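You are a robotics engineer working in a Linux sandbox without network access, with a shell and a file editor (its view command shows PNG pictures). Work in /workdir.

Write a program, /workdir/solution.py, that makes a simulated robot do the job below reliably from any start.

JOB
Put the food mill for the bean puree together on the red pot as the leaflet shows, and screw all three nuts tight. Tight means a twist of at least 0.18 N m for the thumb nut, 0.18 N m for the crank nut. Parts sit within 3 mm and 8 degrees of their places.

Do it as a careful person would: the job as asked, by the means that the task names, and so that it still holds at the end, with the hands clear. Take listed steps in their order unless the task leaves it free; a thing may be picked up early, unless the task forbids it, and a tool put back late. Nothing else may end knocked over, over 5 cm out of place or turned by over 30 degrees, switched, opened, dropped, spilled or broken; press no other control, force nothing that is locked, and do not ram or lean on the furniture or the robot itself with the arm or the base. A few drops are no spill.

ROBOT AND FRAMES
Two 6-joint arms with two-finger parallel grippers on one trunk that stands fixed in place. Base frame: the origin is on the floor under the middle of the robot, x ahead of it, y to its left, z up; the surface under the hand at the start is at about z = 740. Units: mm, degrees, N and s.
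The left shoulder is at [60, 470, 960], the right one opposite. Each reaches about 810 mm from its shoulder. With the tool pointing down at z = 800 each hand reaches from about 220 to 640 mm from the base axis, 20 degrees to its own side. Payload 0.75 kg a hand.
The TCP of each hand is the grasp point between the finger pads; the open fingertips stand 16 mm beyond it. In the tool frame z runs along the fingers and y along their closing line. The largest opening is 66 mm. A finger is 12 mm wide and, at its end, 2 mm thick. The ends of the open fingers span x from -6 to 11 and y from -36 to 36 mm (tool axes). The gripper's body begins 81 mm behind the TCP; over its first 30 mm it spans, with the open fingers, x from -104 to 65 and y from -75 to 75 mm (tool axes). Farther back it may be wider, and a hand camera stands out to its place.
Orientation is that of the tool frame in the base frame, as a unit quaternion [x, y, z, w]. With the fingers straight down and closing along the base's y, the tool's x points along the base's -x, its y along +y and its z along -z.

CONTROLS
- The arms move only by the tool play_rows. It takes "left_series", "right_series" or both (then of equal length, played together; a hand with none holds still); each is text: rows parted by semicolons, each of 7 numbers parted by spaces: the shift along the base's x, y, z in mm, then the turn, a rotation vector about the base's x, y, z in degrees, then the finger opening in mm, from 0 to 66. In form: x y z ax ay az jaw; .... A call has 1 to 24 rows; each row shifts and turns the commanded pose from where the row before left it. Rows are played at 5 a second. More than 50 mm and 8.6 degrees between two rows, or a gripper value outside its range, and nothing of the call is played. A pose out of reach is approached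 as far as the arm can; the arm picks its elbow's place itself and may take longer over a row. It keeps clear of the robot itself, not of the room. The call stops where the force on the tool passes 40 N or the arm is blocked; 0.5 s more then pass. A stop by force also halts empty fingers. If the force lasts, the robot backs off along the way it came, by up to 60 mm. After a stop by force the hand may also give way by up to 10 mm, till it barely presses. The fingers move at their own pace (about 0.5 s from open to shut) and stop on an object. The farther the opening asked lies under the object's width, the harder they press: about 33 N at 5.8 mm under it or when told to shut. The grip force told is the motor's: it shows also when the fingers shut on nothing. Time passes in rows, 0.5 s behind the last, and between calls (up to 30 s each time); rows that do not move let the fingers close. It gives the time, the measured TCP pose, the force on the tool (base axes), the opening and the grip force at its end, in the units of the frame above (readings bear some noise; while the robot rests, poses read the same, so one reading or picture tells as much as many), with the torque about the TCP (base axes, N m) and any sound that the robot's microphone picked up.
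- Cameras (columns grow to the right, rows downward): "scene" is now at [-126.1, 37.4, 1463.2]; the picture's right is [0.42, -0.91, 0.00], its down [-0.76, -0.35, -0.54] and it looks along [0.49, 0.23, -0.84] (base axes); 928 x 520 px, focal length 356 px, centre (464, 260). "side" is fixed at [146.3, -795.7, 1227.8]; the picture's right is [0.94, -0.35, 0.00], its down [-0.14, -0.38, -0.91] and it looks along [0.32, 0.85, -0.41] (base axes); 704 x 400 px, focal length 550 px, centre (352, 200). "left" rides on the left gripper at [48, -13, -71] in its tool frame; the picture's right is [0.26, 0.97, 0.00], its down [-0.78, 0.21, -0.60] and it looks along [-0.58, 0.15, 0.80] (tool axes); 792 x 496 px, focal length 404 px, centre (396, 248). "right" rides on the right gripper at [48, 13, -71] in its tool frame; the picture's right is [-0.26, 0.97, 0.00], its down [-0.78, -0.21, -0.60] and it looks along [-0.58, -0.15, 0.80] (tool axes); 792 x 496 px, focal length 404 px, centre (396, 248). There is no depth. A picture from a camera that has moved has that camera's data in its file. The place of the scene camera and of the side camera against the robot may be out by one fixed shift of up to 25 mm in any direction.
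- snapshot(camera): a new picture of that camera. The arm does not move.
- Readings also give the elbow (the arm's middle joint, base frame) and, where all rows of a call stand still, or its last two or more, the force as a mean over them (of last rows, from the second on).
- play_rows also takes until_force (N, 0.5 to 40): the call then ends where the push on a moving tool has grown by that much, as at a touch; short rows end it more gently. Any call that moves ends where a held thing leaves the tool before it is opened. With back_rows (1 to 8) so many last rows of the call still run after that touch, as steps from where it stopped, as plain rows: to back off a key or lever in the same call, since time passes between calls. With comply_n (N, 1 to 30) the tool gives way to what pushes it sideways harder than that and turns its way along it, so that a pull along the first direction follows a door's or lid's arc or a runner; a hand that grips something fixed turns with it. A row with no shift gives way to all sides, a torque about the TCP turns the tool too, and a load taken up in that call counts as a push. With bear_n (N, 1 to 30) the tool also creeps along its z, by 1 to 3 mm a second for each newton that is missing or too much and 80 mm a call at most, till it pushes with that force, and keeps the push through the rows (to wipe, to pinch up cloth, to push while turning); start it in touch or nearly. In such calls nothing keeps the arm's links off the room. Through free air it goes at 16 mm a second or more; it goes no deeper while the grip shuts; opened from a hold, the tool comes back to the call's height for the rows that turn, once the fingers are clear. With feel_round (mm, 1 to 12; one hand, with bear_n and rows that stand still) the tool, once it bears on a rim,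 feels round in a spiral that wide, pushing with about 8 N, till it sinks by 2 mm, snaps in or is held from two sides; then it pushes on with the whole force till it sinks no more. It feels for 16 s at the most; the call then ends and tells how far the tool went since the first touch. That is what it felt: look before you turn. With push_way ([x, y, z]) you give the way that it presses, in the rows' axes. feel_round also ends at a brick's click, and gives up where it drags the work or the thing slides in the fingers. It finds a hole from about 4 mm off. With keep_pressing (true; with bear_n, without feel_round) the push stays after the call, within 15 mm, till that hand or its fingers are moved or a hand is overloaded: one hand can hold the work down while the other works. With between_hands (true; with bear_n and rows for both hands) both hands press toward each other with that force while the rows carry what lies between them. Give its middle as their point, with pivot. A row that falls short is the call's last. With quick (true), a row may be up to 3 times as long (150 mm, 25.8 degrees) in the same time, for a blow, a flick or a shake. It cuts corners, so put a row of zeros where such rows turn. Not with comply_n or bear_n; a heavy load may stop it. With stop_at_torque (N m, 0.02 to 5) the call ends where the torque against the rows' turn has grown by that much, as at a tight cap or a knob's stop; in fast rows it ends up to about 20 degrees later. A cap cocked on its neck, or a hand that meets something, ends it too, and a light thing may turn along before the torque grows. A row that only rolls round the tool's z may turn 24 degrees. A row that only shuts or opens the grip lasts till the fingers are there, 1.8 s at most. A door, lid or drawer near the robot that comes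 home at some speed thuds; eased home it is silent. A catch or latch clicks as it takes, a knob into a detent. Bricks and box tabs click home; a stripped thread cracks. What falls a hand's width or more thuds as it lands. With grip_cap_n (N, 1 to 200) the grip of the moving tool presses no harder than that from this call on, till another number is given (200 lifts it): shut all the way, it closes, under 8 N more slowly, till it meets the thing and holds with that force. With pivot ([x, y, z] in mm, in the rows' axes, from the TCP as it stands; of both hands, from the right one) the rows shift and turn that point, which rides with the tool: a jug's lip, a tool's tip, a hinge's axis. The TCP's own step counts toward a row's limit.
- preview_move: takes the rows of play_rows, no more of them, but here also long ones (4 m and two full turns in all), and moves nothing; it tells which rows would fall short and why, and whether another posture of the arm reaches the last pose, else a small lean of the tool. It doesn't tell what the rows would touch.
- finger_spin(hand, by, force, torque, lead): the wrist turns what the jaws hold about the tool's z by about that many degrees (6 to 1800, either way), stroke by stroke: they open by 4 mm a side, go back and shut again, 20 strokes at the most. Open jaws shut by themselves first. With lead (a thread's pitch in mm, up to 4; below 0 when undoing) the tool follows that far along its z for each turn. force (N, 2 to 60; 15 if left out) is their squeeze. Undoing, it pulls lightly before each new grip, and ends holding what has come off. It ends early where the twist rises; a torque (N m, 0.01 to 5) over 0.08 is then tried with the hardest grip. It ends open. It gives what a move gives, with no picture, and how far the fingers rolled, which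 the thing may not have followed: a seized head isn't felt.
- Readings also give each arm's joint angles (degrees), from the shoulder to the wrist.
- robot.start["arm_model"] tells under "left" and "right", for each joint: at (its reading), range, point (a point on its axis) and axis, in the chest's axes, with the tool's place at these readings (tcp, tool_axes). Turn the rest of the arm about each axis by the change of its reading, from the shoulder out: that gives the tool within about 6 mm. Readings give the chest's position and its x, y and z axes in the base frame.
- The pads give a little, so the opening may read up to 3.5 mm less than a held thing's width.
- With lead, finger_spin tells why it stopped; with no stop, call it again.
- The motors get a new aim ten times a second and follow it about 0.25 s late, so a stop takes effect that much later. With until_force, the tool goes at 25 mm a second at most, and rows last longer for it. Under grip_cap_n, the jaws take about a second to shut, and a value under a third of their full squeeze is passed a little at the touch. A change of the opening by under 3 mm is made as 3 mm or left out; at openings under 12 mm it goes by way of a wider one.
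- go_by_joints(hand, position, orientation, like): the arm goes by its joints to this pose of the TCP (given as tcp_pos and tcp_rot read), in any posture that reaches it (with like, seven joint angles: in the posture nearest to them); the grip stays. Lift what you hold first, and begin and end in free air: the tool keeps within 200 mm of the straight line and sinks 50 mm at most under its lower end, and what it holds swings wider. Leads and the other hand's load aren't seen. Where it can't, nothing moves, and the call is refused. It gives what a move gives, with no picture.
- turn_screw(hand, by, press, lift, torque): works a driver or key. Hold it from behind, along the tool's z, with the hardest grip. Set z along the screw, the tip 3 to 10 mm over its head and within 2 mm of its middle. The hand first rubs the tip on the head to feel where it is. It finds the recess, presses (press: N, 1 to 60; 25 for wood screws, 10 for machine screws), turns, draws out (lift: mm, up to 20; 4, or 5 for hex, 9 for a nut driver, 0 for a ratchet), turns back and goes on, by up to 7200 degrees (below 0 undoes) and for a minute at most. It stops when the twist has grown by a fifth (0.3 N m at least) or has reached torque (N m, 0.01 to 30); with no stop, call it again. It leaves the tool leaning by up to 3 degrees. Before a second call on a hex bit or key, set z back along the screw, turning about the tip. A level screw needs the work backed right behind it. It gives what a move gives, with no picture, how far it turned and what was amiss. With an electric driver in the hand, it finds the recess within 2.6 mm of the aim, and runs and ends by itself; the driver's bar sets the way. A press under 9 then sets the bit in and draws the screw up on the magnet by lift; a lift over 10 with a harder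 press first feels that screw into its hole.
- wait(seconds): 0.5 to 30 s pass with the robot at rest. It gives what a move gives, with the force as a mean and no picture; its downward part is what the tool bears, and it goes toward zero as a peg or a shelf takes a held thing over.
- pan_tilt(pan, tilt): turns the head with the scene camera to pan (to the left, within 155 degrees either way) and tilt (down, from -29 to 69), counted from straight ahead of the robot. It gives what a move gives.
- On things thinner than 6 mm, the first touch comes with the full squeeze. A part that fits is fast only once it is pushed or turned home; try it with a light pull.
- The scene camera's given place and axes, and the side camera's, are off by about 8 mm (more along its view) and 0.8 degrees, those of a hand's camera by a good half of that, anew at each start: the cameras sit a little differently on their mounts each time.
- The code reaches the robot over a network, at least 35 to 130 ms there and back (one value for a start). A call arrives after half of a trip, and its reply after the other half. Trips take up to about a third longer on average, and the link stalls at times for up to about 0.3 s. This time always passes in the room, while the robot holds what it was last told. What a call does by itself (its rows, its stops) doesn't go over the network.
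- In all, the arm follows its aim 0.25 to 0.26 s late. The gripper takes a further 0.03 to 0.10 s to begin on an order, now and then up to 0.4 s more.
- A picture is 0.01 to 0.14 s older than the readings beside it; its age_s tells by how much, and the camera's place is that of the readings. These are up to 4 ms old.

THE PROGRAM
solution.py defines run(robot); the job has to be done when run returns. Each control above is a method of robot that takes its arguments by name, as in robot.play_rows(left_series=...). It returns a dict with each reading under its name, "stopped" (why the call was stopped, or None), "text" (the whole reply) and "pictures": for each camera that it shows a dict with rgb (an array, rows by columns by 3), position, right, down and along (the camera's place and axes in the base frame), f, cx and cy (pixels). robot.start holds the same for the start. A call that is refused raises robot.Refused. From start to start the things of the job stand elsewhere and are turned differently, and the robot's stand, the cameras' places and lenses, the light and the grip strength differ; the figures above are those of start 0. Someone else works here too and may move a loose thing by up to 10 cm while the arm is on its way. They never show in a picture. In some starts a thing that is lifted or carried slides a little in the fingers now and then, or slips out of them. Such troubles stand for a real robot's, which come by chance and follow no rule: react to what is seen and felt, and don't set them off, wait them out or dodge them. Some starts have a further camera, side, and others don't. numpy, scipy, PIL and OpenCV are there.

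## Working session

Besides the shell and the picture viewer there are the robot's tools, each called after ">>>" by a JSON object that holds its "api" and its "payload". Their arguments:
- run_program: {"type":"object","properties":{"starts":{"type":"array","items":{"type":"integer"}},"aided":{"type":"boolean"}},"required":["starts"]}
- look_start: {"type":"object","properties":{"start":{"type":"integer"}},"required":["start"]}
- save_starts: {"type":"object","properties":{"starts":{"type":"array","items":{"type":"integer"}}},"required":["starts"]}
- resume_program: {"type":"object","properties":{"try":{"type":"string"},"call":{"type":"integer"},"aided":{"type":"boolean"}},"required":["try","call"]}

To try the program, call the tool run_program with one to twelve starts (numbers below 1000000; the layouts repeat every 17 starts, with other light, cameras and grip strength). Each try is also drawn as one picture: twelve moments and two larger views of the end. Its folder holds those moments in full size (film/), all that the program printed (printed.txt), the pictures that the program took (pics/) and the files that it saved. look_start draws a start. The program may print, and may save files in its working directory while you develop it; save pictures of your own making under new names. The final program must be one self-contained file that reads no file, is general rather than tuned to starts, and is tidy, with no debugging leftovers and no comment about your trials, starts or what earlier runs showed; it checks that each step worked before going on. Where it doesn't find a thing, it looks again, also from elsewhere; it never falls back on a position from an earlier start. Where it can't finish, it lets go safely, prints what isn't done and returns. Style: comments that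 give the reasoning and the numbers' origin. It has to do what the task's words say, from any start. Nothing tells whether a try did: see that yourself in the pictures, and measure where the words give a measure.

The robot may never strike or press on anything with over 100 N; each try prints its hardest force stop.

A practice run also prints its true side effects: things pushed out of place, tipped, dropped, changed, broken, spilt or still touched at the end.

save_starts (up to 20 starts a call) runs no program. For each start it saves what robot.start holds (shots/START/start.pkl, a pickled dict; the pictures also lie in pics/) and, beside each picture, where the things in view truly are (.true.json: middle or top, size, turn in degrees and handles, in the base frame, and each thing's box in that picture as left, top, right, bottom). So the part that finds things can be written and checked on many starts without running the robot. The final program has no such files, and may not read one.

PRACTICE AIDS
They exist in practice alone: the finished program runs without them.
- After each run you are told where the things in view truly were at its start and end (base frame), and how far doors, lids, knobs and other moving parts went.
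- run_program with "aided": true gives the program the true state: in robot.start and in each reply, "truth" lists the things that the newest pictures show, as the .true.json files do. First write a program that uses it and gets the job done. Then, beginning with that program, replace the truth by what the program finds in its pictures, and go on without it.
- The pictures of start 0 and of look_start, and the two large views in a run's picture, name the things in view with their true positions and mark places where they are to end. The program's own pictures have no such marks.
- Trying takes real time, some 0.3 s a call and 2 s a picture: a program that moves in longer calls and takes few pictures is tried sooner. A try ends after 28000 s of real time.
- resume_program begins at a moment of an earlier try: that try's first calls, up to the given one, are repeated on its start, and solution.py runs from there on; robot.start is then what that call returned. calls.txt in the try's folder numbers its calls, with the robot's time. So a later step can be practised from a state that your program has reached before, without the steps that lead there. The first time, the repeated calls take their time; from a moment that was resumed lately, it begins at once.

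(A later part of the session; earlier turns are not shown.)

```bash
cd /workdir && cat src/l_mill.py src/m_nuts.py src/n_job.py
```

```text
# ----------------------------------------------------------------------------------------
# Laying the parts on their seats.
# ----------------------------------------------------------------------------------------

# For each part: what centres it, the height above its seat where it is clear of everything
# below, and the heights where it can catch on an edge. All follow from the parts' sizes.
FITS = {BOWL: (POT, 59, [12]), SIEVE: (BOWL, 98, [8]), PADDLE: (SIEVE, 95, [15.8]),
        BUSH: (PADDLE, 75, [61, 52.5]), BAR: (BOWL, 33, [22, 10]),
        THUMB_NUT: (BOWL, 23, [12]), CRANK: (PADDLE, 22, [15, 7.5]),
        CRANK_NUT: (PADDLE, 38, [12.5])}
SHOULDER = FITS[BAR][2][1]                      # where the shaft's square ends
ON_THREAD = {THUMB_NUT: 6.3, CRANK_NUT: 6.3}    # how high a nut rests before it is turned
SWIVEL = {BAR: .3, CRANK: 2.}   # degrees of turning to and fro for each mm of rubbing round


class Assembly(Fetching):
    def next_seat(self, part):
        """The pose that the part is to take, in the frame of the part that centres it."""
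        rise = UP * (SEAT[part] - SEAT.get(FITS[part][0], 0))
        if part is THUMB_NUT:
            taken = [inv(self.in_mill(BOWL)[0].T) @ nut.T for nut in self.in_mill(THUMB_NUT)]
            return pose(rise + (-STUD if taken and taken[0][0, 3] > 0 else STUD, 0, 0))
        if part is PADDLE:
            along = crank_side(self.world, self.in_mill(BOWL)[0].T)
            return upright(rise, along - yaw_of(self.in_mill(SIEVE)[0].T))
        return pose(rise)

    def on_carrier(self, part, seat):
        return self.in_mill(FITS[part][0])[0].T @ seat

    def goal(self, part, seat, height):
        """The tool's pose that holds the part so high above its seat."""
        return self.on_carrier(part, seat) @ pose(UP * height) @ inv(self.held['left'].T)

    def offset(self, part, seat):
        """Where the held part is in the frame of its seat."""
        return change_between(self.on_carrier(part, seat), self.left.tool @ self.held['left'].T)

    def approach(self, part, rolls):
        """Bring the held part to just above its close fit, and tell the seat."""
        arm, held, clear = self.left, self.held['left'], FITS[part][1]
        _, T = best_turn(self.room(), part, self.on_carrier(part, self.next_seat(part)), held.T,
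                         arm.width + 14, rolls)
        seat = inv(self.on_carrier(part, np.eye(4))) @ T
        # From a little behind, the camera sees past the held part to its seat.
        behind = self.goal(part, seat, clear + 20) @ pose((12 + min(part.bodies[0, 3], 60), 0, 0))
        self.travel(arm, self.overhead(arm, behind), speed=30.)
        self.sight(PUSHED if part is BOWL else None)
        arm.glide(within_reach(arm.chain, self.goal(part, seat, clear + 12)), held.place, speed=12.)
        self.sight()
        arm.settle(within_reach(arm.chain, self.goal(part, seat, clear + 12)), held.place, 1.5, 2)
        return seat

    def sight(self, sigma=None):
        """One picture shows both the held part and the mill, whatever the arm's errors are."""
        view = self.look(self.left)
        self.check_grip(self.left, view)
        self.measure_mill(view, sigma)

    def line_up(self, part, seat, sigma):
        arm, held, height = self.left, self.held['left'], FITS[part][2][0] + 5
        arm.glide(self.goal(part, seat, height), held.place, speed=8.)
        self.sight(sigma)
        arm.settle(self.goal(part, seat, height), held.place, within=0.7, tries=3)
        note('lined up', self.offset(part, seat))

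    def push(self, part, seat, height):
        """Aim the part at that height, and tell whether it gets within 3.5 mm of it or of where
        it rests. If it is caught, rub it round; the arm then presses with about 2 N a mm."""
        held, low_enough = self.held['left'], max(height, ON_THREAD.get(part, 0)) + 3.5
        self.left.glide(self.goal(part, seat, height), held.place, speed=2.5, touching=True)
        for radius in (2., 3.5):
            note('pushed to', height, self.offset(part, seat))
            if self.offset(part, seat)[2] > low_enough:
                self.stir(self.goal(part, seat, height), radius, SWIVEL.get(part, 0), held.place)
        return self.offset(part, seat)[2] < low_enough

    def stir(self, T, radius, swivel=0., pivot=PAD):
        """Circle outward from the tool's pose T, go on round, and come back to the middle."""
        path = []
        for i, size in enumerate(radius * np.minimum(np.r_[1:13, 0] / 4, 1)):
            turned = T @ upright(pivot, size * swivel * np.sin(0.8 * i)) @ pose(-pivot)
            path.append(self.world.joints_for('left', shifted(turned, size * heading(60 * i))))
        self.left.follow(path, 2, touching=True)

    def insert(self, part, rolls=(-180, 180)):
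        """Fetch the part and lower it on to its seat, or a nut on to its thread. Tells how high
        it has stayed."""
        self.fetch(part, self.on_carrier(part, self.next_seat(part)))
        arm, seat, rest = self.left, self.approach(part, rolls), ON_THREAD.get(part, 0.)
        heights = [catch - 7 for catch in FITS[part][2] if catch - 7 >= rest + 3] + [rest - 3]
        for attempt in range(4):
            self.line_up(part, seat, PUSHED if attempt else None)
            for height in heights:
                if not self.push(part, seat, height):
                    break
            # The hand may have come down while the part slid up in the fingers.
            self.check_grip(arm, self.look(arm))
            offset = self.offset(part, seat)
            note('inserted', offset)
            if offset[2] < (SHOULDER if part is BAR else rest) + 3.5 and norm(offset[3:5]) < 3.5:
                return offset[2]
        raise Trouble('the %s does not go on to its seat' % part.name)

    def centre_shaft(self):
        """The paddle has more play in the bowl than in the bar, so the bar may come to rest on
        the shaft's shoulder. Lead the shaft round by its tip, and the bar drops."""
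        arm, T = self.left, level(self.left.tool)
        tips = self.mill[1].place + UP * (SEAT[BAR] - BOWL_SEAT + SHOULDER + BAR.height + 4)
        T = shifted(T, tips - carried(T, (3, 0, FINGERTIP)))       # the middle of the fingertips
        arm.jaw = 30.
        arm.glide(T, PAD)
        arm.settle(T, PAD, within=1., tries=3)
        arm.grip(0)
        note('shaft', arm.width)
        for radius in (1.5, 3.):
            self.stir(T, radius)
        arm.relax()
        self.withdraw(arm, 30)

    def admit(self, thing):
        """Count the thing as part of the mill if a look from above shows it on its seat. The
        limits are the job's 3 mm with 1 mm for measuring, and half of its 8 degrees. A nut on
        its stud can't be far off, so it is given twice as much."""
        part, seat = thing.part, self.next_seat(thing.part)
        D, view = inv(self.on_carrier(part, seat)) @ thing.T, self.view_mill(PUSHED)
        seat, rest = self.on_carrier(part, seat), ON_THREAD.get(part, 0)
        self.world.assume(thing, seat @ upright(UP * np.clip(D[2, 3], 0, rest), yaw_of(D)), SEATED)
        if not self.confirm(view, thing, ASKEW):
            note('not seen on its seat', part.name)
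            return False
        D = inv(self.on_carrier(part, self.next_seat(part))) @ thing.T
        note('placed', part.name, D[:3, 3], lean_of(D), wrap(yaw_of(D), part.period or 1e-3))
        if (max(norm(D[:2, 3]), lean_of(D)) > (8 if rest else 4) or D[2, 3] > rest + 4
                or abs(wrap(yaw_of(D), part.period or 1e-3)) > 8):
            return False
        thing.rise = None if rest else SEAT[part]
        self.mill.append(thing)
        if part is BAR:                         # it hides the handles, and shows the yaw for them
            self.mill[1].shape, thing.shape = BRIDGED_BOWL, Shape(1.)
        return True

    def put_on(self, part):
        height = self.insert(part)
        self.left.relax()
        thing = self.let_go(self.left, SEATED, None)
        if height > SHOULDER / 2:
            self.centre_shaft()
        if not self.admit(thing):
            raise Trouble('the %s is not seen lying on its seat' % part.name)


# ----------------------------------------------------------------------------------------
# Screwing the nuts on.
# ----------------------------------------------------------------------------------------

STROKE = (-166., 166.)          # the wrist rolls 175 degrees either way
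LET_GO = 50.                    # an opening that clears the nut, and the knob beside it
THREAD = 6 * 360.               # a nut goes down by 6 mm, at a pitch of 1 mm
FOLLOW = 2.5                    # mm that the hand aims low, so as not to hold the nut back
TIPS = np.array([0, 0, FINGERTIP])
# The job asks for 0.18 N m. A reading scatters by 0.04, so the mean of two has to be 4.5 sigma
# above that. Once a nut bears, a degree adds 0.018 N m on a stud and 0.003 N m on the crank.
TIGHT, STEP = 0.31, {THUMB_NUT: 3.5, CRANK_NUT: 5.5}


class Screwing(Assembly):
    def __init__(self, robot):
        super().__init__(robot)
        self.tight = []                         # the nuts that are done
        self.turned, self.drags = 0., []        # of the nut at hand: its turn, the wrist's friction
        self.fork = None                        # the right hand's pose while it holds the crank

    def height_of(self, nut):
        """How far the nut still is above what it is to clamp."""
        return nut.place[2] - self.world.table - SEAT[nut.part]

    def centre_on(self, nut, above, within):
        """Set the wrist's axis on the nut, and the pads so far above its upper 12.5 mm."""
        arm, T = self.left, level(self.left.tool)
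        tips = self.world.table + SEAT[nut.part] + nut.part.height - 12.5 + above
        tips += np.clip(self.height_of(nut), 0, ON_THREAD[nut.part])
        T = shifted(T, np.r_[nut.place[:2], tips] - carried(T, TIPS))
        for _ in range(4):
            error = arm.error(T, TIPS)
            if norm(error[:2]) > within or abs(error[2]) > 2.5:
                arm.glide(T, TIPS, rest=2)
        return arm.error(T, TIPS)

    def regrip(self, nut, roll):
        """Open, roll back, set the wrist's axis on the nut and shut. The hand may have drawn the
        mill along, so the nut is looked for where the fingers had it."""
        arm = self.left
        had = np.r_[carried(arm.tool, TIPS)[:2], nut.place[2]]
        self.world.assume(nut, upright(had), (3, 3, 1.5, .3, .3, 1))
        arm.relax()
        arm.grip(LET_GO)
        self.centre_on(nut, 1.5, within=4.)
        if arm.way[:5].any():
            arm.relax()
        self.steady_crank()
        arm.roll(roll)
        self.drags.append(abs(arm.twist))
        if not self.confirm(self.look(arm), nut, NUDGED):
            raise Trouble('the %s is not seen on its thread' % nut.part.name)
        error = self.centre_on(nut, 0., within=1.6)
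        arm.grip(0)
        note('regrip: nut up', self.height_of(nut), nut.place[:2], 'err', error[:5], 'w', arm.width, 'drag', self.drags[-1])
        if not nut.part.grips[0].agrees(arm.width):
            raise Trouble('the %s is not between the fingers' % nut.part.name)
        arm.relax(FOLLOW)

    def tighten(self, nut, rolls):
        """Turn on in small steps and tell whether the nut got tight, or False if it doesn't bear
        yet. Fingers that slip walk off the nut, so they grip anew after ten steps; and the
        longer they slip, the less margin is asked for."""
        arm, step = self.left, STEP[nut.part]
        for enough in np.linspace(0.28, 0.19, 6):
            self.regrip(nut, np.clip(arm.rolled - 10 * step, rolls[0], rolls[1] - 11 * step))
            twists, drag = [0.], float(np.median(self.drags))
            while len(twists) <= 10 and np.mean(twists[-2:]) < TIGHT:
                arm.roll(arm.rolled + step)
                twists.append(arm.twist - drag)
            note('tighten', drag, np.array(twists))
            if np.mean(twists[-2:]) >= TIGHT or np.mean(twists[-6:]) > enough:
                return True
            if np.mean(twists[-6:]) < 0.07:
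                return False
        raise Trouble('the fingers slip on the %s' % nut.part.name)

    def screw(self, nut, rolls):
        """Run the nut, which the fingers hold, down stroke by stroke till the twist rises, then
        tighten it. A twist that rises early comes from a finger that has met something."""
        arm = self.left
        for _ in range(int(1.7 * THREAD / (rolls[1] - rolls[0])) + 3):
            start = arm.rolled
            stopped = start < rolls[1] - 15 and arm.roll(rolls[1], 11., stop_at_torque=0.11)['stopped']
            self.turned += arm.rolled - start
            note('stroke', self.turned / 360, arm.twist, stopped and stopped[20:70])
            nearly_down = self.turned > .75 * THREAD or self.height_of(nut) < 2
            if stopped and nearly_down and self.tighten(nut, rolls):
                self.tight.append(nut)
                arm.relax()
                self.withdraw(arm, LET_GO)
                return
            self.regrip(nut, rolls[0])
        raise Trouble('the %s does not get tight' % nut.part.name)

    def hold_nut(self, part, rolls):
        """Have the fingers shut on a nut that is on its thread: the last one if that isn't
        tight yet, or else a new one."""
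        arm, nut = self.left, self.mill[-1]
        if nut.part is part and nut not in self.tight:
            roll = np.mean(rolls)
            facing = upright((0, 0, 0), bearing(nut.place - arm.chain.shoulder) - roll) @ DOWN
            self.travel(arm, self.overhead(arm, shifted(facing, nut.place)))
            arm.jaw = LET_GO
            for above in (25, 1.5):
                self.confirm(self.look(arm), nut, NUDGED)
                self.centre_on(nut, above, within=2.)
            self.regrip(nut, rolls[0])
            return nut
        self.insert(part, (rolls[0], rolls[1] - 40))
        held, self.held['left'] = self.held['left'], None
        self.mill.append(self.stand(part, arm.tool @ held.T, SEATED, None))
        arm.relax(FOLLOW)
        self.turned, self.drags = 0., []
        return self.mill[-1]

    def screw_thumb_nut(self):
        self.screw(self.hold_nut(THUMB_NUT, STROKE), STROKE)
        self.view_mill(PUSHED)

    # --- the crank nut: the shaft would turn with it, so the right hand holds the crank ---

    def hold_crank(self, G):
        """Slide the right hand's fingers round the knob, to the pose G in the crank's frame. They
        leave it 2 mm either side, so that they can't tilt the crank or pull at the mill."""
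        arm, crank, T = self.right, Thing(CRANK), self.in_mill(CRANK)[0].T
        arm.jaw = LET_GO
        self.travel(arm, T @ G @ pose((0, 0, -110)), speed=30.)
        for distance in (45, 0):
            # This posture is new to the arm's model, so the knob is measured from here.
            self.fork, view = T @ G, self.look(arm)
            if not self.confirm(view, self.world.assume(crank, T, (5, 5, 5, .5, .5, 2)), NUDGED):
                raise Trouble('the crank is not seen by the right hand')
            note('knob', change_between(T, crank.T))
            T, self.fork = crank.T, crank.T @ G
            arm.glide(self.fork @ pose((0, 0, -distance)), FORK)
            arm.settle(self.fork @ pose((0, 0, -distance)), FORK, within=1.5, tries=2)
        arm.grip(30)

    def steady_crank(self):
        """The right wrist yields to the crank's push and sags with time: bring it back."""
        for _ in range(3):
            if self.fork is not None and norm(self.right.error(self.fork, FORK)[:3]) > 4:
                note('fork off by', self.right.error(self.fork, FORK))
                self.right.glide(self.fork, FORK, speed=3.)

    def release_crank(self):
        arm = self.right
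        arm.grip(LET_GO)
        arm.glide(arm.tool @ pose((0, 0, -90)), speed=10.)
        self.fork = None
        self.park(arm)
        arm.jaw = arm.OPEN

    def screw_crank_nut(self):
        self.square_crank(0., within=8.)
        crank = self.in_mill(CRANK)[0]
        cost, fork = fork_round_knob(self.room(crank, *self.in_mill(CRANK_NUT)), crank.T)
        note('fork', cost, fork[:3, 3], fork[:3, 2])
        if cost == np.inf:
            raise Trouble('the right hand does not reach the crank')
        # The long side of the left gripper's body has to keep 65 degrees off the right hand.
        away = wrap(bearing(crank.place - self.left.chain.shoulder) - bearing(-fork[:3, 2]))
        rolls = max((STROKE[0], away - 65), (away + 65, STROKE[1]), key=np.diff)
        note('rolls', away, rolls)
        G = inv(crank.T) @ fork
        nut = self.hold_nut(CRANK_NUT, rolls)
        self.hold_crank(G)
        self.screw(nut, rolls)
        self.release_crank()


# ----------------------------------------------------------------------------------------
# The job.
# ----------------------------------------------------------------------------------------

LEAFLET_ORDER = (POT, BOWL, SIEVE, PADDLE, BUSH, BAR, THUMB_NUT, THUMB_NUT, CRANK, CRANK_NUT)
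MOST_TRIES = 6                                  # for one step


class Job(Screwing):
    finished = False

    def done(self):
        """How many of the leaflet's steps are done."""
        return sum(thing.part not in ON_THREAD or thing in self.tight for thing in self.mill)

    def do_step(self, part):
        if self.done() == len(LEAFLET_ORDER):
            # The square's play leaves the paddle 7 degrees behind the crank: share that out.
            self.square_crank(3.5, within=2.5)
            self.square_bowl()
            self.finished = True
        elif part is POT or work_cost(self.world, self.mill[0].T, -10) == np.inf:
            self.place_pot()
        elif part is THUMB_NUT:
            self.screw_thumb_nut()
        elif part is CRANK_NUT:
            self.screw_crank_nut()
        else:
            if part is CRANK:
                self.square_bowl()
            self.put_on(part)

    def free_hands(self):
        """Put back what is still held, and bring both hands clear of everything."""
        for arm in (self.left, self.right):
            arm.take_over(arm.play([np.zeros(6)] * 2))
            if self.held[arm.hand] and arm.width > 1.5:
                self.rise(arm)
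                self.set_down(arm, self.taken_from, by_sight=False)
            self.held[arm.hand] = None
            if arm is self.right and self.fork is not None:
                self.release_crank()
            self.withdraw(arm, arm.jaw or arm.width + 18)
            self.park(arm)

    def take_stock(self, part):
        """After a mishap with this part, find out how things stand now."""
        if len(self.mill) > self.done() and self.turned < THREAD / 3:
            self.mill.pop()                     # the nut has to show that it is on its thread
        self.survey()
        if self.mill and part in self.missing():               # it may have slipped on to its seat
            self.stand(part, self.on_carrier(part, self.next_seat(part)), SEATED, None)
        in_mill = [thing for thing in self.loose(part) if thing.rise is None]
        if in_mill:
            self.admit(in_mill[0])
        elif part is BOWL:                      # someone may have moved the empty pot
            self.mill = []
        elif self.mill:
            self.view_mill(PUSHED)

    def work(self):
        """Do step after step; after a mishap, take stock and try again."""
        mishaps, upset = [], False
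        while not self.finished and mishaps.count(self.done()) < MOST_TRIES:
            step = self.done()
            part = LEAFLET_ORDER[min(step, len(LEAFLET_ORDER) - 1)]
            try:
                if upset:
                    self.free_hands()
                    self.take_stock(part)
                else:
                    self.do_step(part)
                upset = False
                checkpoint(self, '%d_%d' % (self.done() + self.finished, len(mishaps)))
            except (Trouble, self.robot.Refused) as trouble:
                note('TROUBLE', trouble)
                print('Trouble with the %s: %s.' % (part.name, trouble))
                mishaps.append(step)
                upset = True


def run(robot):
    job = Job(robot)
    job.work()
    try:
        job.free_hands()
    except (Trouble, robot.Refused) as trouble:
        print('The hands may not be clear: %s.' % trouble)
    undone = [part.name for part in LEAFLET_ORDER[job.done():]] or ['setting crank and bowl square']
    print('The mill is together and tight.' if job.finished else 'Not done: %s.' % ', '.join(undone))
```

```bash
cd /workdir && cat dev/t_mill.py && cat dev/t_held.py && cat dev/hooks.py && cat /tmp/sub.py && cat build.py && cat src/b_shapes.py
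```

```text
exec(open('/workdir/dev/t_held.py').read().split("if __name__")[0])
import time
def note(*a): pass
def trace(b,view,thing,fit,good): LOG.append('%s %.2f/%.2f'%(thing.part.name[:4],fit.support,fit.shown))
rng=np.random.default_rng(1)
def truth(run,call,name):
    best=None
    for l in open('runs/%s/truth.txt'%run):
        m=re.match(r'(\d+) (.*?) \[(.*?)\] yaw (\S+)',l)
        if int(m[1])>call: break
        if m[2]==name: best=float(m[4])
    return best
for run in sys.argv[1:]:
    for f in sorted(glob.glob('runs/%s/ck_[2-9]_*.pkl'%run)):
        job,_=restore(None,f); call=DEV['calls']
        if call not in _index(run) or 'left' not in picfile(run,call): continue
        for t in job.world.things+job.standing: t.shape=t.part and t.part.shape
        if job.in_mill(BAR): job.mill[1].shape,job.in_mill(BAR)[0].shape=BRIDGED_BOWL,Shape(1.)
        arm=job.left; arm.look=lambda:View('left',picture(run,call),arm.q); view=job.look(arm)
        pot,bowl=job.mill[:2]; B=bowl.T.copy(); size=rng.choice([1,4])
        d=rng.uniform(-1,1,3)*(6,6,4)*size; M=B@upright((d[0],d[1],0),d[2])@inv(B); dp=rng.uniform(-4,4)
        for t in job.mill: t.T=M@t.T if t is not pot else upright((M@t.T)[:3,3],yaw_of(t.T)+dp)
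        LOG.clear(); t0=time.time()
        try: job.measure_mill(view,PUSHED)
        except Trouble as e: LOG.append('TROUBLE')
        e=change_between(B,bowl.T)[[0,1,5]]; ta=wrap(truth(run,call,'mill bowl')-truth(run,call,'enamel pot'),180)
        print(run[-2:],f[-7:-4],'pert',d.round(),'%.0f'%dp,'err',e.round(1),'askew %.1f true %.0f'%(wrap(yaw_of(bowl.T)-yaw_of(pot.T),180),ta),*LOG[:2],LOG[-1]*(LOG[-1]=='TROUBLE'),'%.1fs'%(time.time()-t0),flush=True)
"""Replay the in-hand checks of runs: python dev/t_held.py NAMEFILTER RUN..."""
exec(open("/workdir/dev/sim.py").read()); exec(open('/workdir/dev/runpics.py').read())
import re
_h=open('/workdir/dev/hooks.py').read(); exec(_h[_h.index('def _named'):_h.index('_run=')]); DEV={}
LOG=[]
def note(*a):
    if a[0]=='  moved': LOG.append('MOVED %.2f>%.2f'%(a[2],a[3]))
def trace(b,view,thing,fit,good): LOG.append('sup %.2f shown %.2f'%(fit.support,fit.shown)); IMS.append(overlay(view,[(thing.part.shape,fit.T)],3,True))
IMS=[]
def last_job(run):
    f=max(glob.glob('/workdir/runs/%s/ck_*.pkl'%run),key=os.path.getmtime); return restore(None,f)[0]
def nums(t): return [float(x) for x in re.findall(r'-?\d+\.?\d*',t)]
PARTS={p.name:p for p in MARKS}
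if __name__=='__main__':
  for run in sys.argv[2:]:
    job=last_job(run); cam={int(l.split()[0]):l.split()[1] for l in open('/workdir/runs/%s/fits.txt'%run)}
    for l in open('/workdir/runs/%s/notes.txt'%run):
        m=re.match(r'\[(\d+) \d+s\] (.*)',l)
        if not m: continue
        call,t=int(m[1]),m[2]
        if t.startswith('gripped'): name=re.match(r'gripped ([a-z ]+) ',t)[1]; width=nums(t)[0]; held=None
        if 'in hand was' in t and re.search(sys.argv[1],name) and call in cam:
            arm=getattr(job,cam[call]); v=nums(t); arm.width=width
            if held is None:
                T=inv(pose(turn=v[3:]))@inv(DOWN); T[:3,3]=-T[:3,:3]@v[:3]
                held=job.held[arm.hand]=job.world.assume(Thing(PARTS[name],arm.hand),T,JUST_GRIPPED); print(run,name)
            arm.look=lambda:View(arm.hand,picture(run,call),arm.q); LOG.clear(); T0=held.T
            try: job.check_grip(arm,job.look(arm))
            except Trouble as e: LOG.append('TROUBLE')
            d=change_between(DOWN@inv(DOWN),held.T@inv(T0)); print('  ',call,*LOG,'shift',(held.T-T0)[:3,3].round(1),'turn',d[3:].round(1))
  if IMS: sheet(IMS[:24],'/tmp/a.png',6,260,300)


# ======================= development hooks =======================
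import pickle, os, time, sys
np.set_printoptions(suppress=True, linewidth=220, precision=2)
NAMES={'enamel pot':POT,'mill bowl':BOWL,'sieve disc':SIEVE,'mill paddle':PADDLE,'spacer bush':BUSH,'bridge bar':BAR,'crank':CRANK,'thumb nut':THUMB_NUT,'crank nut':CRANK_NUT}
DEV={'calls':0,'t':0,'truth':{},'n':0,'last':None}
class Proxy:
    def __init__(self,robot): self._r=robot; self.start=robot.start; self.Refused=robot.Refused
    def __getattr__(self,name):
        f=getattr(self._r,name)
        def call(**k):
            o=f(**k); DEV['calls']+=1; DEV['t']=o.get('t',DEV['t'])
            if 'left_tcp_pos' in o: DEV['last']=o
            if 'left_tcp_pos' in o and name!='snapshot':
                with open('replies.txt','a') as g: print(DEV['calls'],name,'%.1f'%o['t'],*['%s %s'%(h[0].upper(),' '.join('%.2f'%x for x in [*o[h+'_tcp_pos'],*o[h+'_joint angles'],o[h+'_gripper_width'],o[h+'_grip_force'],*o[h+'_wrist_force'],*o[h+'_ft_torque']])) for h in ('left','right')],'L' if 'left_series' in k else 'R',file=g)
            if o.get('sound'): note('SOUND',o['sound'])
            if o.get('stopped') and 'torque' not in o['stopped']: note('STOPPED',o['stopped'])
            if o.get('truth'):
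                DEV['truth']=o['truth']
                with open('truth.txt','a') as g:
                    for t in truths():
                        if t['name'] in NAMES: print(DEV['calls'],t['name'],t['centre'],'yaw',t['yaw'],'tilt',t['tilt'],t['foot_top_z'],file=g)
            return o
        return call
def note(*a):
    with open('notes.txt','a') as f: print('[%d %.0fs]'%(DEV['calls'],DEV['t']),*[np.round(x,2) if isinstance(x,(float,np.floating)) else x for x in a],file=f)
def truths():
    t=DEV['truth']; return t['things'] if isinstance(t,dict) else t
TRACE={'view':None,'items':[]}
def flush_trace():
    v=TRACE['view']
    if v is not None and TRACE['items']:
        im=cv2.resize(TRACE['rgb'][...,::-1],None,fx=2,fy=2,interpolation=cv2.INTER_CUBIC)
        for k,(name,pix,good,sup,shown) in enumerate(TRACE['items']):
            for p in pix: cv2.circle(im,tuple(np.rint(((p+.5)*2-.5)*16).astype(int)),16,(0,255,0) if good else (255,0,255),-1,cv2.LINE_AA,4)
            cv2.putText(im,'%s %.2f %.2f'%(name,sup,shown),(8,28+26*k),0,.8,(0,200,0) if good else (255,0,255),2)
        cv2.imwrite('fit_%04d.jpg'%TRACE['call'],im,[cv2.IMWRITE_JPEG_QUALITY,70])
    TRACE['items']=[]
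def trace(bench,view,thing,fit,good):
    if view is not TRACE['view']: flush_trace(); TRACE.update(view=view,rgb=view.rgb,call=DEV['calls'])
    T0=bench.world.seen_from(view,thing)
    o=Outline(view,thing.shape,fit.T,bench.covering(view,thing))
    TRACE['items'].append((thing.part.name+('*' if thing.hand else ''),o.pixels,good,fit.support,fit.shown))
    with open('fits.txt','a') as f: print(DEV['calls'],view.camera,thing.part.name,'held' if thing.hand else '','OK' if good else '--','sup %.2f shown %.2f'%(fit.support,fit.shown),change_between(T0,fit.T),file=f)
def _named():
    out={k:v for k,v in globals().items() if isinstance(v,Part) or (isinstance(v,type) and v.__module__==Part.__module__)}
    for k,v in list(out.items()):
        if isinstance(v,Part):
            for i,g in enumerate(v.grips): out['%s.%d'%(k,i)]=g
    return out
def checkpoint(job,label,extra=None):
    flush_trace()
    ids={id(v):k for k,v in _named().items()}; ids[id(job.robot)]='robot'
    class P(pickle.Pickler):
        def persistent_id(s,o): return ids.get(id(o))
    with open('ck_%s.pkl'%label,'wb') as f: P(f).dump((job,DEV['calls'],extra))
    note('=== checkpoint',label,'call',DEV['calls'],'cpu %.0f'%time.process_time())
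def restore(robot,path):
    names=_named(); names['robot']=robot
    class U(pickle.Unpickler):
        def persistent_load(s,k): return names[k]
    job,DEV['calls'],extra=U(open(path,'rb')).load()
    return job,extra
_run=globals().get('run')
def run(robot):
    robot=Proxy(robot)
    try: (globals().get('main') or _run)(robot)
    finally: flush_trace(); note('end cpu %.0f'%time.process_time())
def sub(path, old, new, count=1):
    s=open(path).read()
    assert s.count(old)>=1, (path, old)
    assert count!=1 or s.count(old)==1, (path, old, s.count(old))
    open(path,'w').write(s.replace(old,new))
def cut(path, a, b):
    """remove and return the text from marker a up to (not including) marker b"""
    s=open(path).read(); i=s.index(a); j=s.index(b,i) if b else len(s)
    open(path,'w').write(s[:i]+s[j:]); return s[i:j]
import sys,glob
# build.py [extra files...]: concatenates src/ (and development extras) into solution.py
files=sorted(glob.glob('/workdir/src/[0a-z]_*.py'))+sys.argv[1:]
open('/workdir/solution.py','w').write(''.join(open(f).read() for f in files))
compile(open('/workdir/solution.py').read(),'solution.py','exec')


# ----------------------------------------------------------------------------------------
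# Models of the parts: their visible edges, and the surfaces that hide edges.
# ----------------------------------------------------------------------------------------

class Shape:
    """A part in its own frame: z up from its underside, on its axis or main hole."""

    def __init__(self, spacing):
        self.spacing = spacing                  # mm between the sampled edge points
        self.points, self.tangents, self.radii = np.zeros((0, 3)), np.zeros((0, 3)), np.zeros(0)
        self.walls, self.cones, self.blocks = [], [], []

    def curve(self, points, rounded=0.):
        """A sharp edge along the points, or the axis of a tube or fillet of radius `rounded`."""
        points = np.asarray(points, float)
        for side in ((1, -1) if rounded else (0,)):
            self.points = np.vstack([self.points, (points[1:] + points[:-1]) / 2])
            self.tangents = np.vstack([self.tangents, np.diff(points, axis=0)])
            self.radii = np.r_[self.radii, np.full(len(points) - 1, side * rounded)]
        return self

    def steps(self, length, least=2):
        return max(least, int(round(length / self.spacing))) + 1

    def line(self, a, b, rounded=0.):
        return self.curve(np.linspace(a, b, self.steps(round(norm(np.subtract(a, b))))), rounded)

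    def ring(self, radius, z, x=0., rounded=0.):
        angle = np.linspace(0, 2 * np.pi, self.steps(6.3 * round(radius), 14))
        radius = radius / np.cos(angle[1] / 2)  # the chords' middles then lie on the circle
        return self.curve(np.c_[x + radius * np.cos(angle), radius * np.sin(angle), z + 0 * angle],
                          rounded)

    def frame(self, x0, x1, half, z, rounded=0.):
        corners = [(x0, -half, z), (x1, -half, z), (x1, half, z), (x0, half, z)]
        for i in range(4):
            self.line(corners[i - 1], corners[i], rounded)
        return self

    def turned(self, profile, rings=(), walls=(), x=0.):
        """A surface of revolution through the (radius, z) points of `profile`. Of these,
        `rings` make a circular edge, and the stretches that start at `walls` an outline."""
        for i, (a, b) in enumerate(zip(profile, profile[1:])):
            self.cones.append((x, *a, *b))
            if i in walls:
                self.walls.append(self.cones[-1])
        for i in rings:
            self.ring(*profile[i], x)
        return self

    def block(self, x0, x1, half, z0, z1):
        self.blocks.append(np.array([[x0, -half, z0], [x1, half, z1]], float))
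        return self

    def edges(self, eye):
        """Points and directions of all edges and of the outlines as seen from `eye`."""
        aside = np.cross(self.tangents, eye - self.points)
        aside *= (self.radii / (np.linalg.norm(aside, axis=1) + 1e-9))[:, None]
        points, tangents = [self.points + aside], [self.tangents]
        for x, r0, z0, r1, z1 in self.walls:
            slope = (r1 - r0) / (z1 - z0)
            offset = eye[:2] - (x, 0)
            cosine = (r0 + slope * (eye[2] - z0)) / max(norm(offset), 1e-6)
            if abs(cosine) >= 1:
                continue
            share = np.linspace(0.1, 0.9, self.steps(round(abs(z1 - z0)), 4))[:, None]
            for side in (1, -1):
                out = heading(bearing(offset) + side * np.arccos(cosine) / RAD)
                a, b = r0 * out + (x, 0, z0), r1 * out + (x, 0, z1)
                points.append(a + share * (b - a))
                tangents.append(0 * share + (b - a))
        tangents = np.vstack(tangents)
        return np.vstack(points), tangents / np.linalg.norm(tangents, axis=1)[:, None]

    def hides(self, points, eye):
        """Which of the points (in this frame) lie behind one of the surfaces."""
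        ray = eye - points
        length = np.linalg.norm(ray, axis=1)
        start = 0.8 / length                    # a surface doesn't hide its own edge
        hidden = np.zeros(len(points), bool)
        with np.errstate(divide='ignore', invalid='ignore'):
            for x, r0, z0, r1, z1 in self.cones:
                p = points[:, :2] - (x, 0)
                if abs(z1 - z0) < 1e-6:
                    t = (z0 - points[:, 2]) / ray[:, 2]
                    r = np.linalg.norm(p + t[:, None] * ray[:, :2], axis=1)
                    hidden |= (t > start) & (t < 1) & (r > min(r0, r1)) & (r < max(r0, r1))
                    continue
                slope = (r1 - r0) / (z1 - z0)
                r, dr = r0 + slope * (points[:, 2] - z0), slope * ray[:, 2]
                a = (ray[:, :2] ** 2).sum(1) - dr ** 2
                b = (p * ray[:, :2]).sum(1) - r * dr
                root = np.sqrt(b * b - a * ((p ** 2).sum(1) - r ** 2))
                for t in ((root - b) / a, (-root - b) / a):
                    z = points[:, 2] + t * ray[:, 2]
                    hidden |= (t > start) & (t < 1) & (z > min(z0, z1)) & (z < max(z0, z1))
            for box in self.blocks:
                t = (box[:, None] - points) / ray
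                enter, leave = t.min(0).max(1), t.max(0).min(1)
                hidden |= (leave > np.maximum(enter, 0) + start) & (enter < 1)
        return hidden
```

```bash
cd /workdir && cat dev/mock.py && cat dev/t_dead.py
```

```text
"""Kinematic dry run: python dev/mock.py LAYOUT[:seed] ... ; fake fits, real planning."""
exec(open('/workdir/dev/sim.py').read())
for _f in sorted(glob.glob('/workdir/src/z_*.py')): exec(compile(open(_f).read(),_f,'exec'))
import time,traceback
VERB=os.environ.get('V'); PSLIP=float(os.environ.get('SLIP',0)); PMOVE=float(os.environ.get('MOVE',0))
def note(*a):
    if VERB or a[0] in('plan','site','fork','TROUBLE','blocker'): LOG.append(' '.join(str(np.round(x,1) if isinstance(x,(float,np.floating,np.ndarray)) else x) for x in a))
def trace(*a): pass
def checkpoint(*a): pass
Arm.SAG=Arm.SAG*0; Arm.BAND=Arm.BAND*0; Arm.BAND_PER_LOAD=Arm.BAND_PER_LOAD*0
RealFinder=Finder; real_slopes=View.find_slopes
def quat(T):
    r=rotvec(T[:3,:3])*RAD; a=norm(r); return list(np.r_[r/max(a,1e-9)*np.sin(a/2),np.cos(a/2)])
def segdist(a,b,c,d):
    t=np.linspace(0,1,12)[:,None]; P=a+t*(b-a); Q=c+t*(d-c); return np.linalg.norm(P[:,None]-Q,axis=2).min()
def TH(p,T):
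    t=Thing(p); t.T=T; return t
class Mock:
    class Refused(Exception): pass
    def __init__(s,n,seed=None):
        s.start=pickle.load(open('/workdir/shots/%d/start.pkl'%n,'rb')); View.find_slopes=real_slopes
        s.w=World(s.start); s.hull=RealFinder(s.w,View('scene',s.start['pictures']['scene'])).table_top()
        f=glob.glob('/workdir/runs/018_start%d/survey.pkl'%n)
        if f:
            p=dict(pickle.load(open(f[0],'rb'))[1][0][1]); p['rgb']=cv2.imdecode(p['rgb'],1); s.hull=RealFinder(s.w,View('scene',p)).table_top()
        View.find_slopes=lambda v:None
        s.parts=[[p,T] for p,T in layout_things(n)]
        L=leaflet(n); pot=[T for p,T in s.parts if p is POT][0]
        s.parts.append([LEAFLET,upright((*L['centre'][:2],740),L['yaw']) if L['centre'][0]<1500 else upright((pot[0,3]+300,pot[1,3],740),-90)])
        s.rng=np.random.default_rng(seed); s.ev=np.random.default_rng(n+100*(seed or 0))
        if seed is not None: s.shuffle()
        s.first=[(p,T.copy()) for p,T in s.parts]
        s.T={h:from_quaternion(s.start[h+'_tcp_pos'],s.start[h+'_tcp_rot']) for h in('left','right')}
        s.C=dict(s.T); s.width={'left':66.,'right':66.}; s.held={'left':None,'right':None}; s.calls=s.rows=s.pics=0; s.warned={}; s.turn={}; s.twist=0
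    def shuffle(s):
        for e in s.parts:
            if e[0] is LEAFLET: continue
            for _ in range(200):
                big=e[0] in(POT,BOWL)
                T=upright(e[1][:3,3]+np.r_[s.rng.uniform(-1,1,2)*(35 if big else 80),0],yaw_of(e[1])+s.rng.uniform(-1,1)*(20 if big or e[0] is BAR else 180))
                room=Room(s.w,[TH(p,t) for p,t in s.parts if t is not e[1]])
                B=bodies_at(e[0],T)
                if room.gap_round(e[0],T)>22 and all(cv2.pointPolygonTest(s.hull,tuple(b[:2]),True)>min(b[3],60) for b in B) and min(norm((T[:3,3]-c.shoulder)[:2]) for c in s.w.chains.values())<680: e[1]=T; break
    def warn(s,key,text,val):
        if key not in s.warned: s.warned[key]=[val,len(LOG),text]; LOG.append('')
        w=s.warned[key]
        if val<=w[0]: w[0]=val; LOG[w[1]]='   !! %s %.1f (call %d)'%(text,val,s.calls)
    def reply(s,stopped=None):
        s.calls+=1; o={'stopped':stopped,'t':0,'pictures':{}}
        for h,T in s.T.items(): o.update({h+'_tcp_pos':list(T[:3,3]),h+'_tcp_rot':quat(T),h+'_gripper_width':s.width[h],h+'_ft_torque':list(-T[:3,2]*s.twist),h+'_wrist_force':[0,0,0]})
        return o
    def check(s,h):
        T=s.T[h]; held=s.held[h]; c=s.w.chains[h]; q=c.joints(T)
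        if c.stretch(T)>598: s.warn((h,'reach',s.pics),h+' stretch',-c.stretch(T))
        if np.any(q<c.limits[:,0]+2) or np.any(q>c.limits[:,1]-2): s.warn((h,'lim',s.pics),h+' limit %s'%q.round(),0)
        for e in s.parts:
            if held and e is held[0] or norm((e[1]-T)[:2,3])>420: continue
            R=Room(s.w,[TH(e[0],e[1])]); R.rings=R.rings[2:]
            near=norm((e[1]-T)[:2,3])<(130 if e[0] in(BOWL,POT) else 75 if e[0] is CRANK else 14)
            g=R.gaps(T,s.width[h])[:-1]
            if len(g) and g.min()<(-1 if near else 3): s.warn((h,e[0].name,s.pics),'%s hand near %s'%(h,e[0].name),g.min())
            if held and held[0][0] is not POT and norm((held[0][1]-s.pot()[1])[:2,3])>5 and not(held[0][0] is THUMB_NUT and 105<norm((held[0][1]-s.pot()[1])[:2,3])<121) or held and held[0][0] is POT:
                B=bodies_at(*held[0]); rr=R.rings[R.rings[:,4]>held[0][1][2,3]-3]
                if len(rr):
                    d=(np.hypot(B[:,:1]-rr[:,0],B[:,1:2]-rr[:,1])-B[:,3:4]-rr[:,3]).min()
                    if d<3: s.warn((h,'load',e[0].name,s.pics),'%s load near %s'%(held[0][0].name,e[0].name),d)
        g=Room(s.w,[]).gaps(T,s.width[h]).min()
        if g<4: s.warn((h,'stand',s.pics),h+' hand near stand',g)
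        o='left' if h=='right' else 'right'
        if norm((s.T[o]-T)[:3,3])<330:
            d=np.linalg.norm(carried(T,hand_points(round(s.width[h])))[:,None]-carried(s.T[o],hand_points(round(s.width[o]))),axis=2).min()
            if d<14: s.warn(('hands',),'hands close',d)
    def floor(s,e):
        d=norm((e[1]-s.pot()[1])[:2,3])
        if e[0] is POT or abs(d-STUD*(e[0] is THUMB_NUT))>8: return 740.
        return 740+SEAT[e[0]]+max(ON_THREAD.get(e[0],0)*(1-s.turn.get(id(e),0)/2160),0)
    def pot(s): return [e for e in s.parts if e[0] is POT][0]
    def play_rows(s,left_series=None,right_series=None,**opt):
        h='left' if left_series else 'right'; rows=[[float(x) for x in r.split()] for r in (left_series or right_series).split(';')]
        assert len(rows)<=24
        for r in rows:
            r=np.array(r); T=s.C[h]; roll=norm(np.cross(r[3:6],T[:3,2]))<.5 and norm(r[:3])<.1; s.rows+=1
            assert norm(r[:3])<=50 and norm(r[3:6])<=(24 if roll else 8.6) and 0<=r[6]<=66,r
            N=pose(turn=r[3:6])@T; N[:3,3]=T[:3,3]+r[:3]; s.C[h]=N; held=s.held[h]
            if held: N=shifted(N,UP*max(s.floor(held[0])-(N@held[1])[2,3],0))
            s.T[h]=N
            if held and held[0][0] is not POT and not roll and s.ev.random()<PSLIP and (N@held[1])[2,3]>s.floor(held[0])+8:
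                e=held[0]; e[1]=upright((*e[1][:2,3],s.floor(e)),yaw_of(e[1])); LOG.append('EVENT slip %s at %s'%(e[0].name,e[1][:3,3].round()))
                if s.floor(e)==740:
                    for _ in range(99):
                        if Room(s.w,[TH(p,t) for p,t in s.parts if t is not e[1]]).gap_round(e[0],e[1])>3: break
                        e[1]=shifted(e[1],np.r_[s.ev.normal(0,15,2),0])
                s.held[h]=None; s.width[h]=0.3; s.C[h]=N; return s.reply('x'*20+'the held thing left')
            if not held and not roll and norm(r[:3])>25 and s.ev.random()<PMOVE:
                e=s.parts[s.ev.integers(len(s.parts)-1)]
                if e[1][2,3]<741 and not(e[0] is POT and any(T[2,3]>745 for p,T in s.parts)):
                    for _ in range(50):
                        T=shifted(e[1],heading(s.ev.uniform(0,360))*s.ev.uniform(30,100)); B=bodies_at(e[0],T)
                        if Room(s.w,[TH(p,t) for p,t in s.parts if t is not e[1]]).gap_round(e[0],T)>15 and all(cv2.pointPolygonTest(s.hull,tuple(b[:2]),True)>min(b[3],60) for b in B):
                            LOG.append('EVENT move %s by %s'%(e[0].name,(T-e[1])[:2,3].round())); e[1]=T; break
            if held and r[6]>s.width[h]+1:
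                e=held[0]
                e[1]=upright((*e[1][:2,3],s.floor(e)),yaw_of(e[1])); s.held[h]=held=None
            if not held:
                s.width[h]=r[6]
                if r[6]==0:
                    tip=carried(N,PAD); best=[]
                    for e in s.parts:
                        p=carried(inv(e[1]),tip)
                        if e[0] is POT: best.append((abs(norm(p[:2])-92)+abs(p[2]-68),e,6))
                        if e[0] is BOWL: best.append((abs(norm(p[:2])-94.8)+abs(p[2]-73),e,2.3))
                        if e[0] is BAR: best.append((abs(p[1])+max(abs(p[0])-100,0)+abs(p[2]-8),e,26))
                        best+=[(norm(p-g.place-7*UP),e,g.width) for g in e[0].grips]
                    d,e,w=min(best,key=lambda b:b[0])
                    if d<12: s.held[h]=held=(e,inv(N)@e[1]); s.width[h]=w-1
            s.twist=.07 if roll and norm(r[3:6])>.1 else 0
            if held:
                e=held[0]; e[1]=N@held[1]
                if roll and e[0] in ON_THREAD:
                    s.turn[id(e)]=s.turn.get(id(e),0)+r[3:6]@T[:3,2]; s.twist+=max(s.turn[id(e)]-2160,0)*.02
                    if s.twist>.07+opt.get('stop_at_torque',9): s.C[h]=N; return s.reply('x'*20+'the torque grew')
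            if not held and r[6]==66:
                for e in s.parts:
                    p=carried(inv(e[1]),carried(N,PAD))
                    if e[0] is BAR and e[1][2,3]<741 and p[2]<14 and abs(p[0])<50 and abs(p[1])<21: e[1]=e[1]@pose((0,p[1]-21*np.sign(p[1]),0))
            if norm(r[:6])>0: s.check(h)
        return s.reply()
    def preview_move(s,**k): return s.reply()
    def pan_tilt(s,pan,tilt): return s.reply()
    def snapshot(s,camera):
        o=s.reply(); s.pics+=1; p=dict(s.start['pictures'][camera])
        E=s.T[camera]@s.w.mounts[camera] if camera!='scene' else pose((-126,22,1463))@upright((0,0,0),14)@pose(turn=(0,52,0))@np.array([[0,0,1,0],[-1,0,0,0],[0,-1,0,0],[0,0,0,1.]])
        p.update(position=E[:3,3],right=E[:3,0],down=E[:3,1],along=E[:3,2]); o['pictures'][camera]=p; return o
class Fit:
    def __init__(s,view,shape,guess,cov,others=()):
        s.camera,s.joints,s.given=view.camera,view.joints,view.given; s.T,s.support,s.shown=guess,0.,0.
        c=[]
        for p,T in M.parts:
            if p.shape is shape or p is BOWL and shape is BRIDGED_BOWL:
                T=inv(view.given)@T; off=yaw_of(inv(guess)@T); T=T@upright((0,0,0),wrap(off,p.period or 1e-3)-off); d=change_between(guess,T)
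                c.append((d@np.linalg.solve(cov+np.eye(6)*.5,d),T))
        if not c: return
        d,T=min(c,key=lambda e:e[0]); o=Outline(view,shape,T if d<40 else guess,others); s.shown=len(o)/max(o.possible,1)
        if d>40 or len(o)<12: return
        s.T,s.support=T,.7; s.root=np.linalg.cholesky(min(1,40/len(o))/.36*.7*o.gain.T@o.gain+1e-7*np.eye(6)).T; s.wish=np.zeros(6)
class Finder:
    def __init__(s,world,view): s.view=view; s.known=[]
    def table_top(s): return M.hull
    def explain(s,part,T): s.known.append((part,T))
    def search(s,part,area,allowed=None):
        return [(.5,T.copy()) for p,T in M.parts if p is part and T[2,3]<745 and np.all(T[:2,3]>area[0]) and np.all(T[:2,3]<area[1]) and not any(q is p and norm((U-T)[:3,3])<15 for q,U in s.known) and len(Outline(s.view,p.shape,inv(s.view.given)@T))>12]
best_yaw=lambda view,part,T,others:T
if os.environ.get('T'): exec(open(os.environ['T']).read())
for a in sys.argv[1:]:
    n,*seed=map(int,a.split(':')); LOG=[]; M=Mock(n,*seed); t0=time.process_time()
    try: (globals().get('main') or run)(M)
    except Exception: LOG.append(traceback.format_exc(limit=-3))
    print('=== %s calls %d rows %d pics %d cpu %.0f'%(a,M.calls,M.rows,M.pics,time.process_time()-t0)); print('\n'.join(l for l in LOG[:70] if os.environ.get('Q') is None or not l.startswith('plan')),flush=True)
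    im=plot(n,[e for e in M.first if e[0] is not LEAFLET],[e for e in M.parts if e[0] is not LEAFLET]); cv2.polylines(im,[np.array([px(p[0]) for p in M.hull])],True,(0,100,200),1); cv2.imwrite('/tmp/mock_%s.png'%a.replace(':','_'),im)
exec(open('/workdir/dev/t_held.py').read().split("if __name__")[0])
def note(*a): print(*a)
ims=[]
for run,part in (('024_start35',CRANK_NUT),('024_start47',THUMB_NUT)):
    job=last_job(run)
    for thing in job.loose(part):
        room=job.room(thing)
        print(run,thing.place,'gap',room.gap_round(part,thing.T))
        for hand in ('left','right'):
            print(' ',hand,[(round(c,1),g.yaw,g.tilt) for c,g in carrying_grasps(room,hand,part,thing.T)])
            best=sorted(((room.gaps(thing.T@g.G,g.grip.opening).min().round(1),g.yaw,g.tilt) for g in grasps(part,False) if Room(job.world,[]).cost(hand,thing.T@g.G,g.grip.opening)<np.inf),reverse=True)[:5]
            print('   widest',[(float(a),b,c) for a,b,c in best])
    ims.append(plot(int(run.split('start')[1])%17,[(t.part,t.T) for t in job.standing if t.part is not LEAFLET]))
cv2.imwrite('/tmp/m.png',cv2.resize(np.hstack(ims),None,fx=1.5,fy=1.5))
for run in sorted(os.listdir('runs')):
    if run[:3] in('023','024'):
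        f=sorted(glob.glob('runs/%s/ck_5_*.pkl'%run))
        job=restore(None,f[0])[0]; b,s,p,bu=job.mill[1:5]
        txt=open('runs/%s/notes.txt'%run).read(); seg=txt[txt.index('checkpoint 5_'):txt.index('checkpoint 6_')]
        print(run,'sieve',(inv(b.T)@s.T)[:2,3],'paddle',(inv(b.T)@p.T)[:2,3],'bush',(inv(b.T)@bu.T)[:2,3],'pushes',seg.count('pushed to -3'))
```

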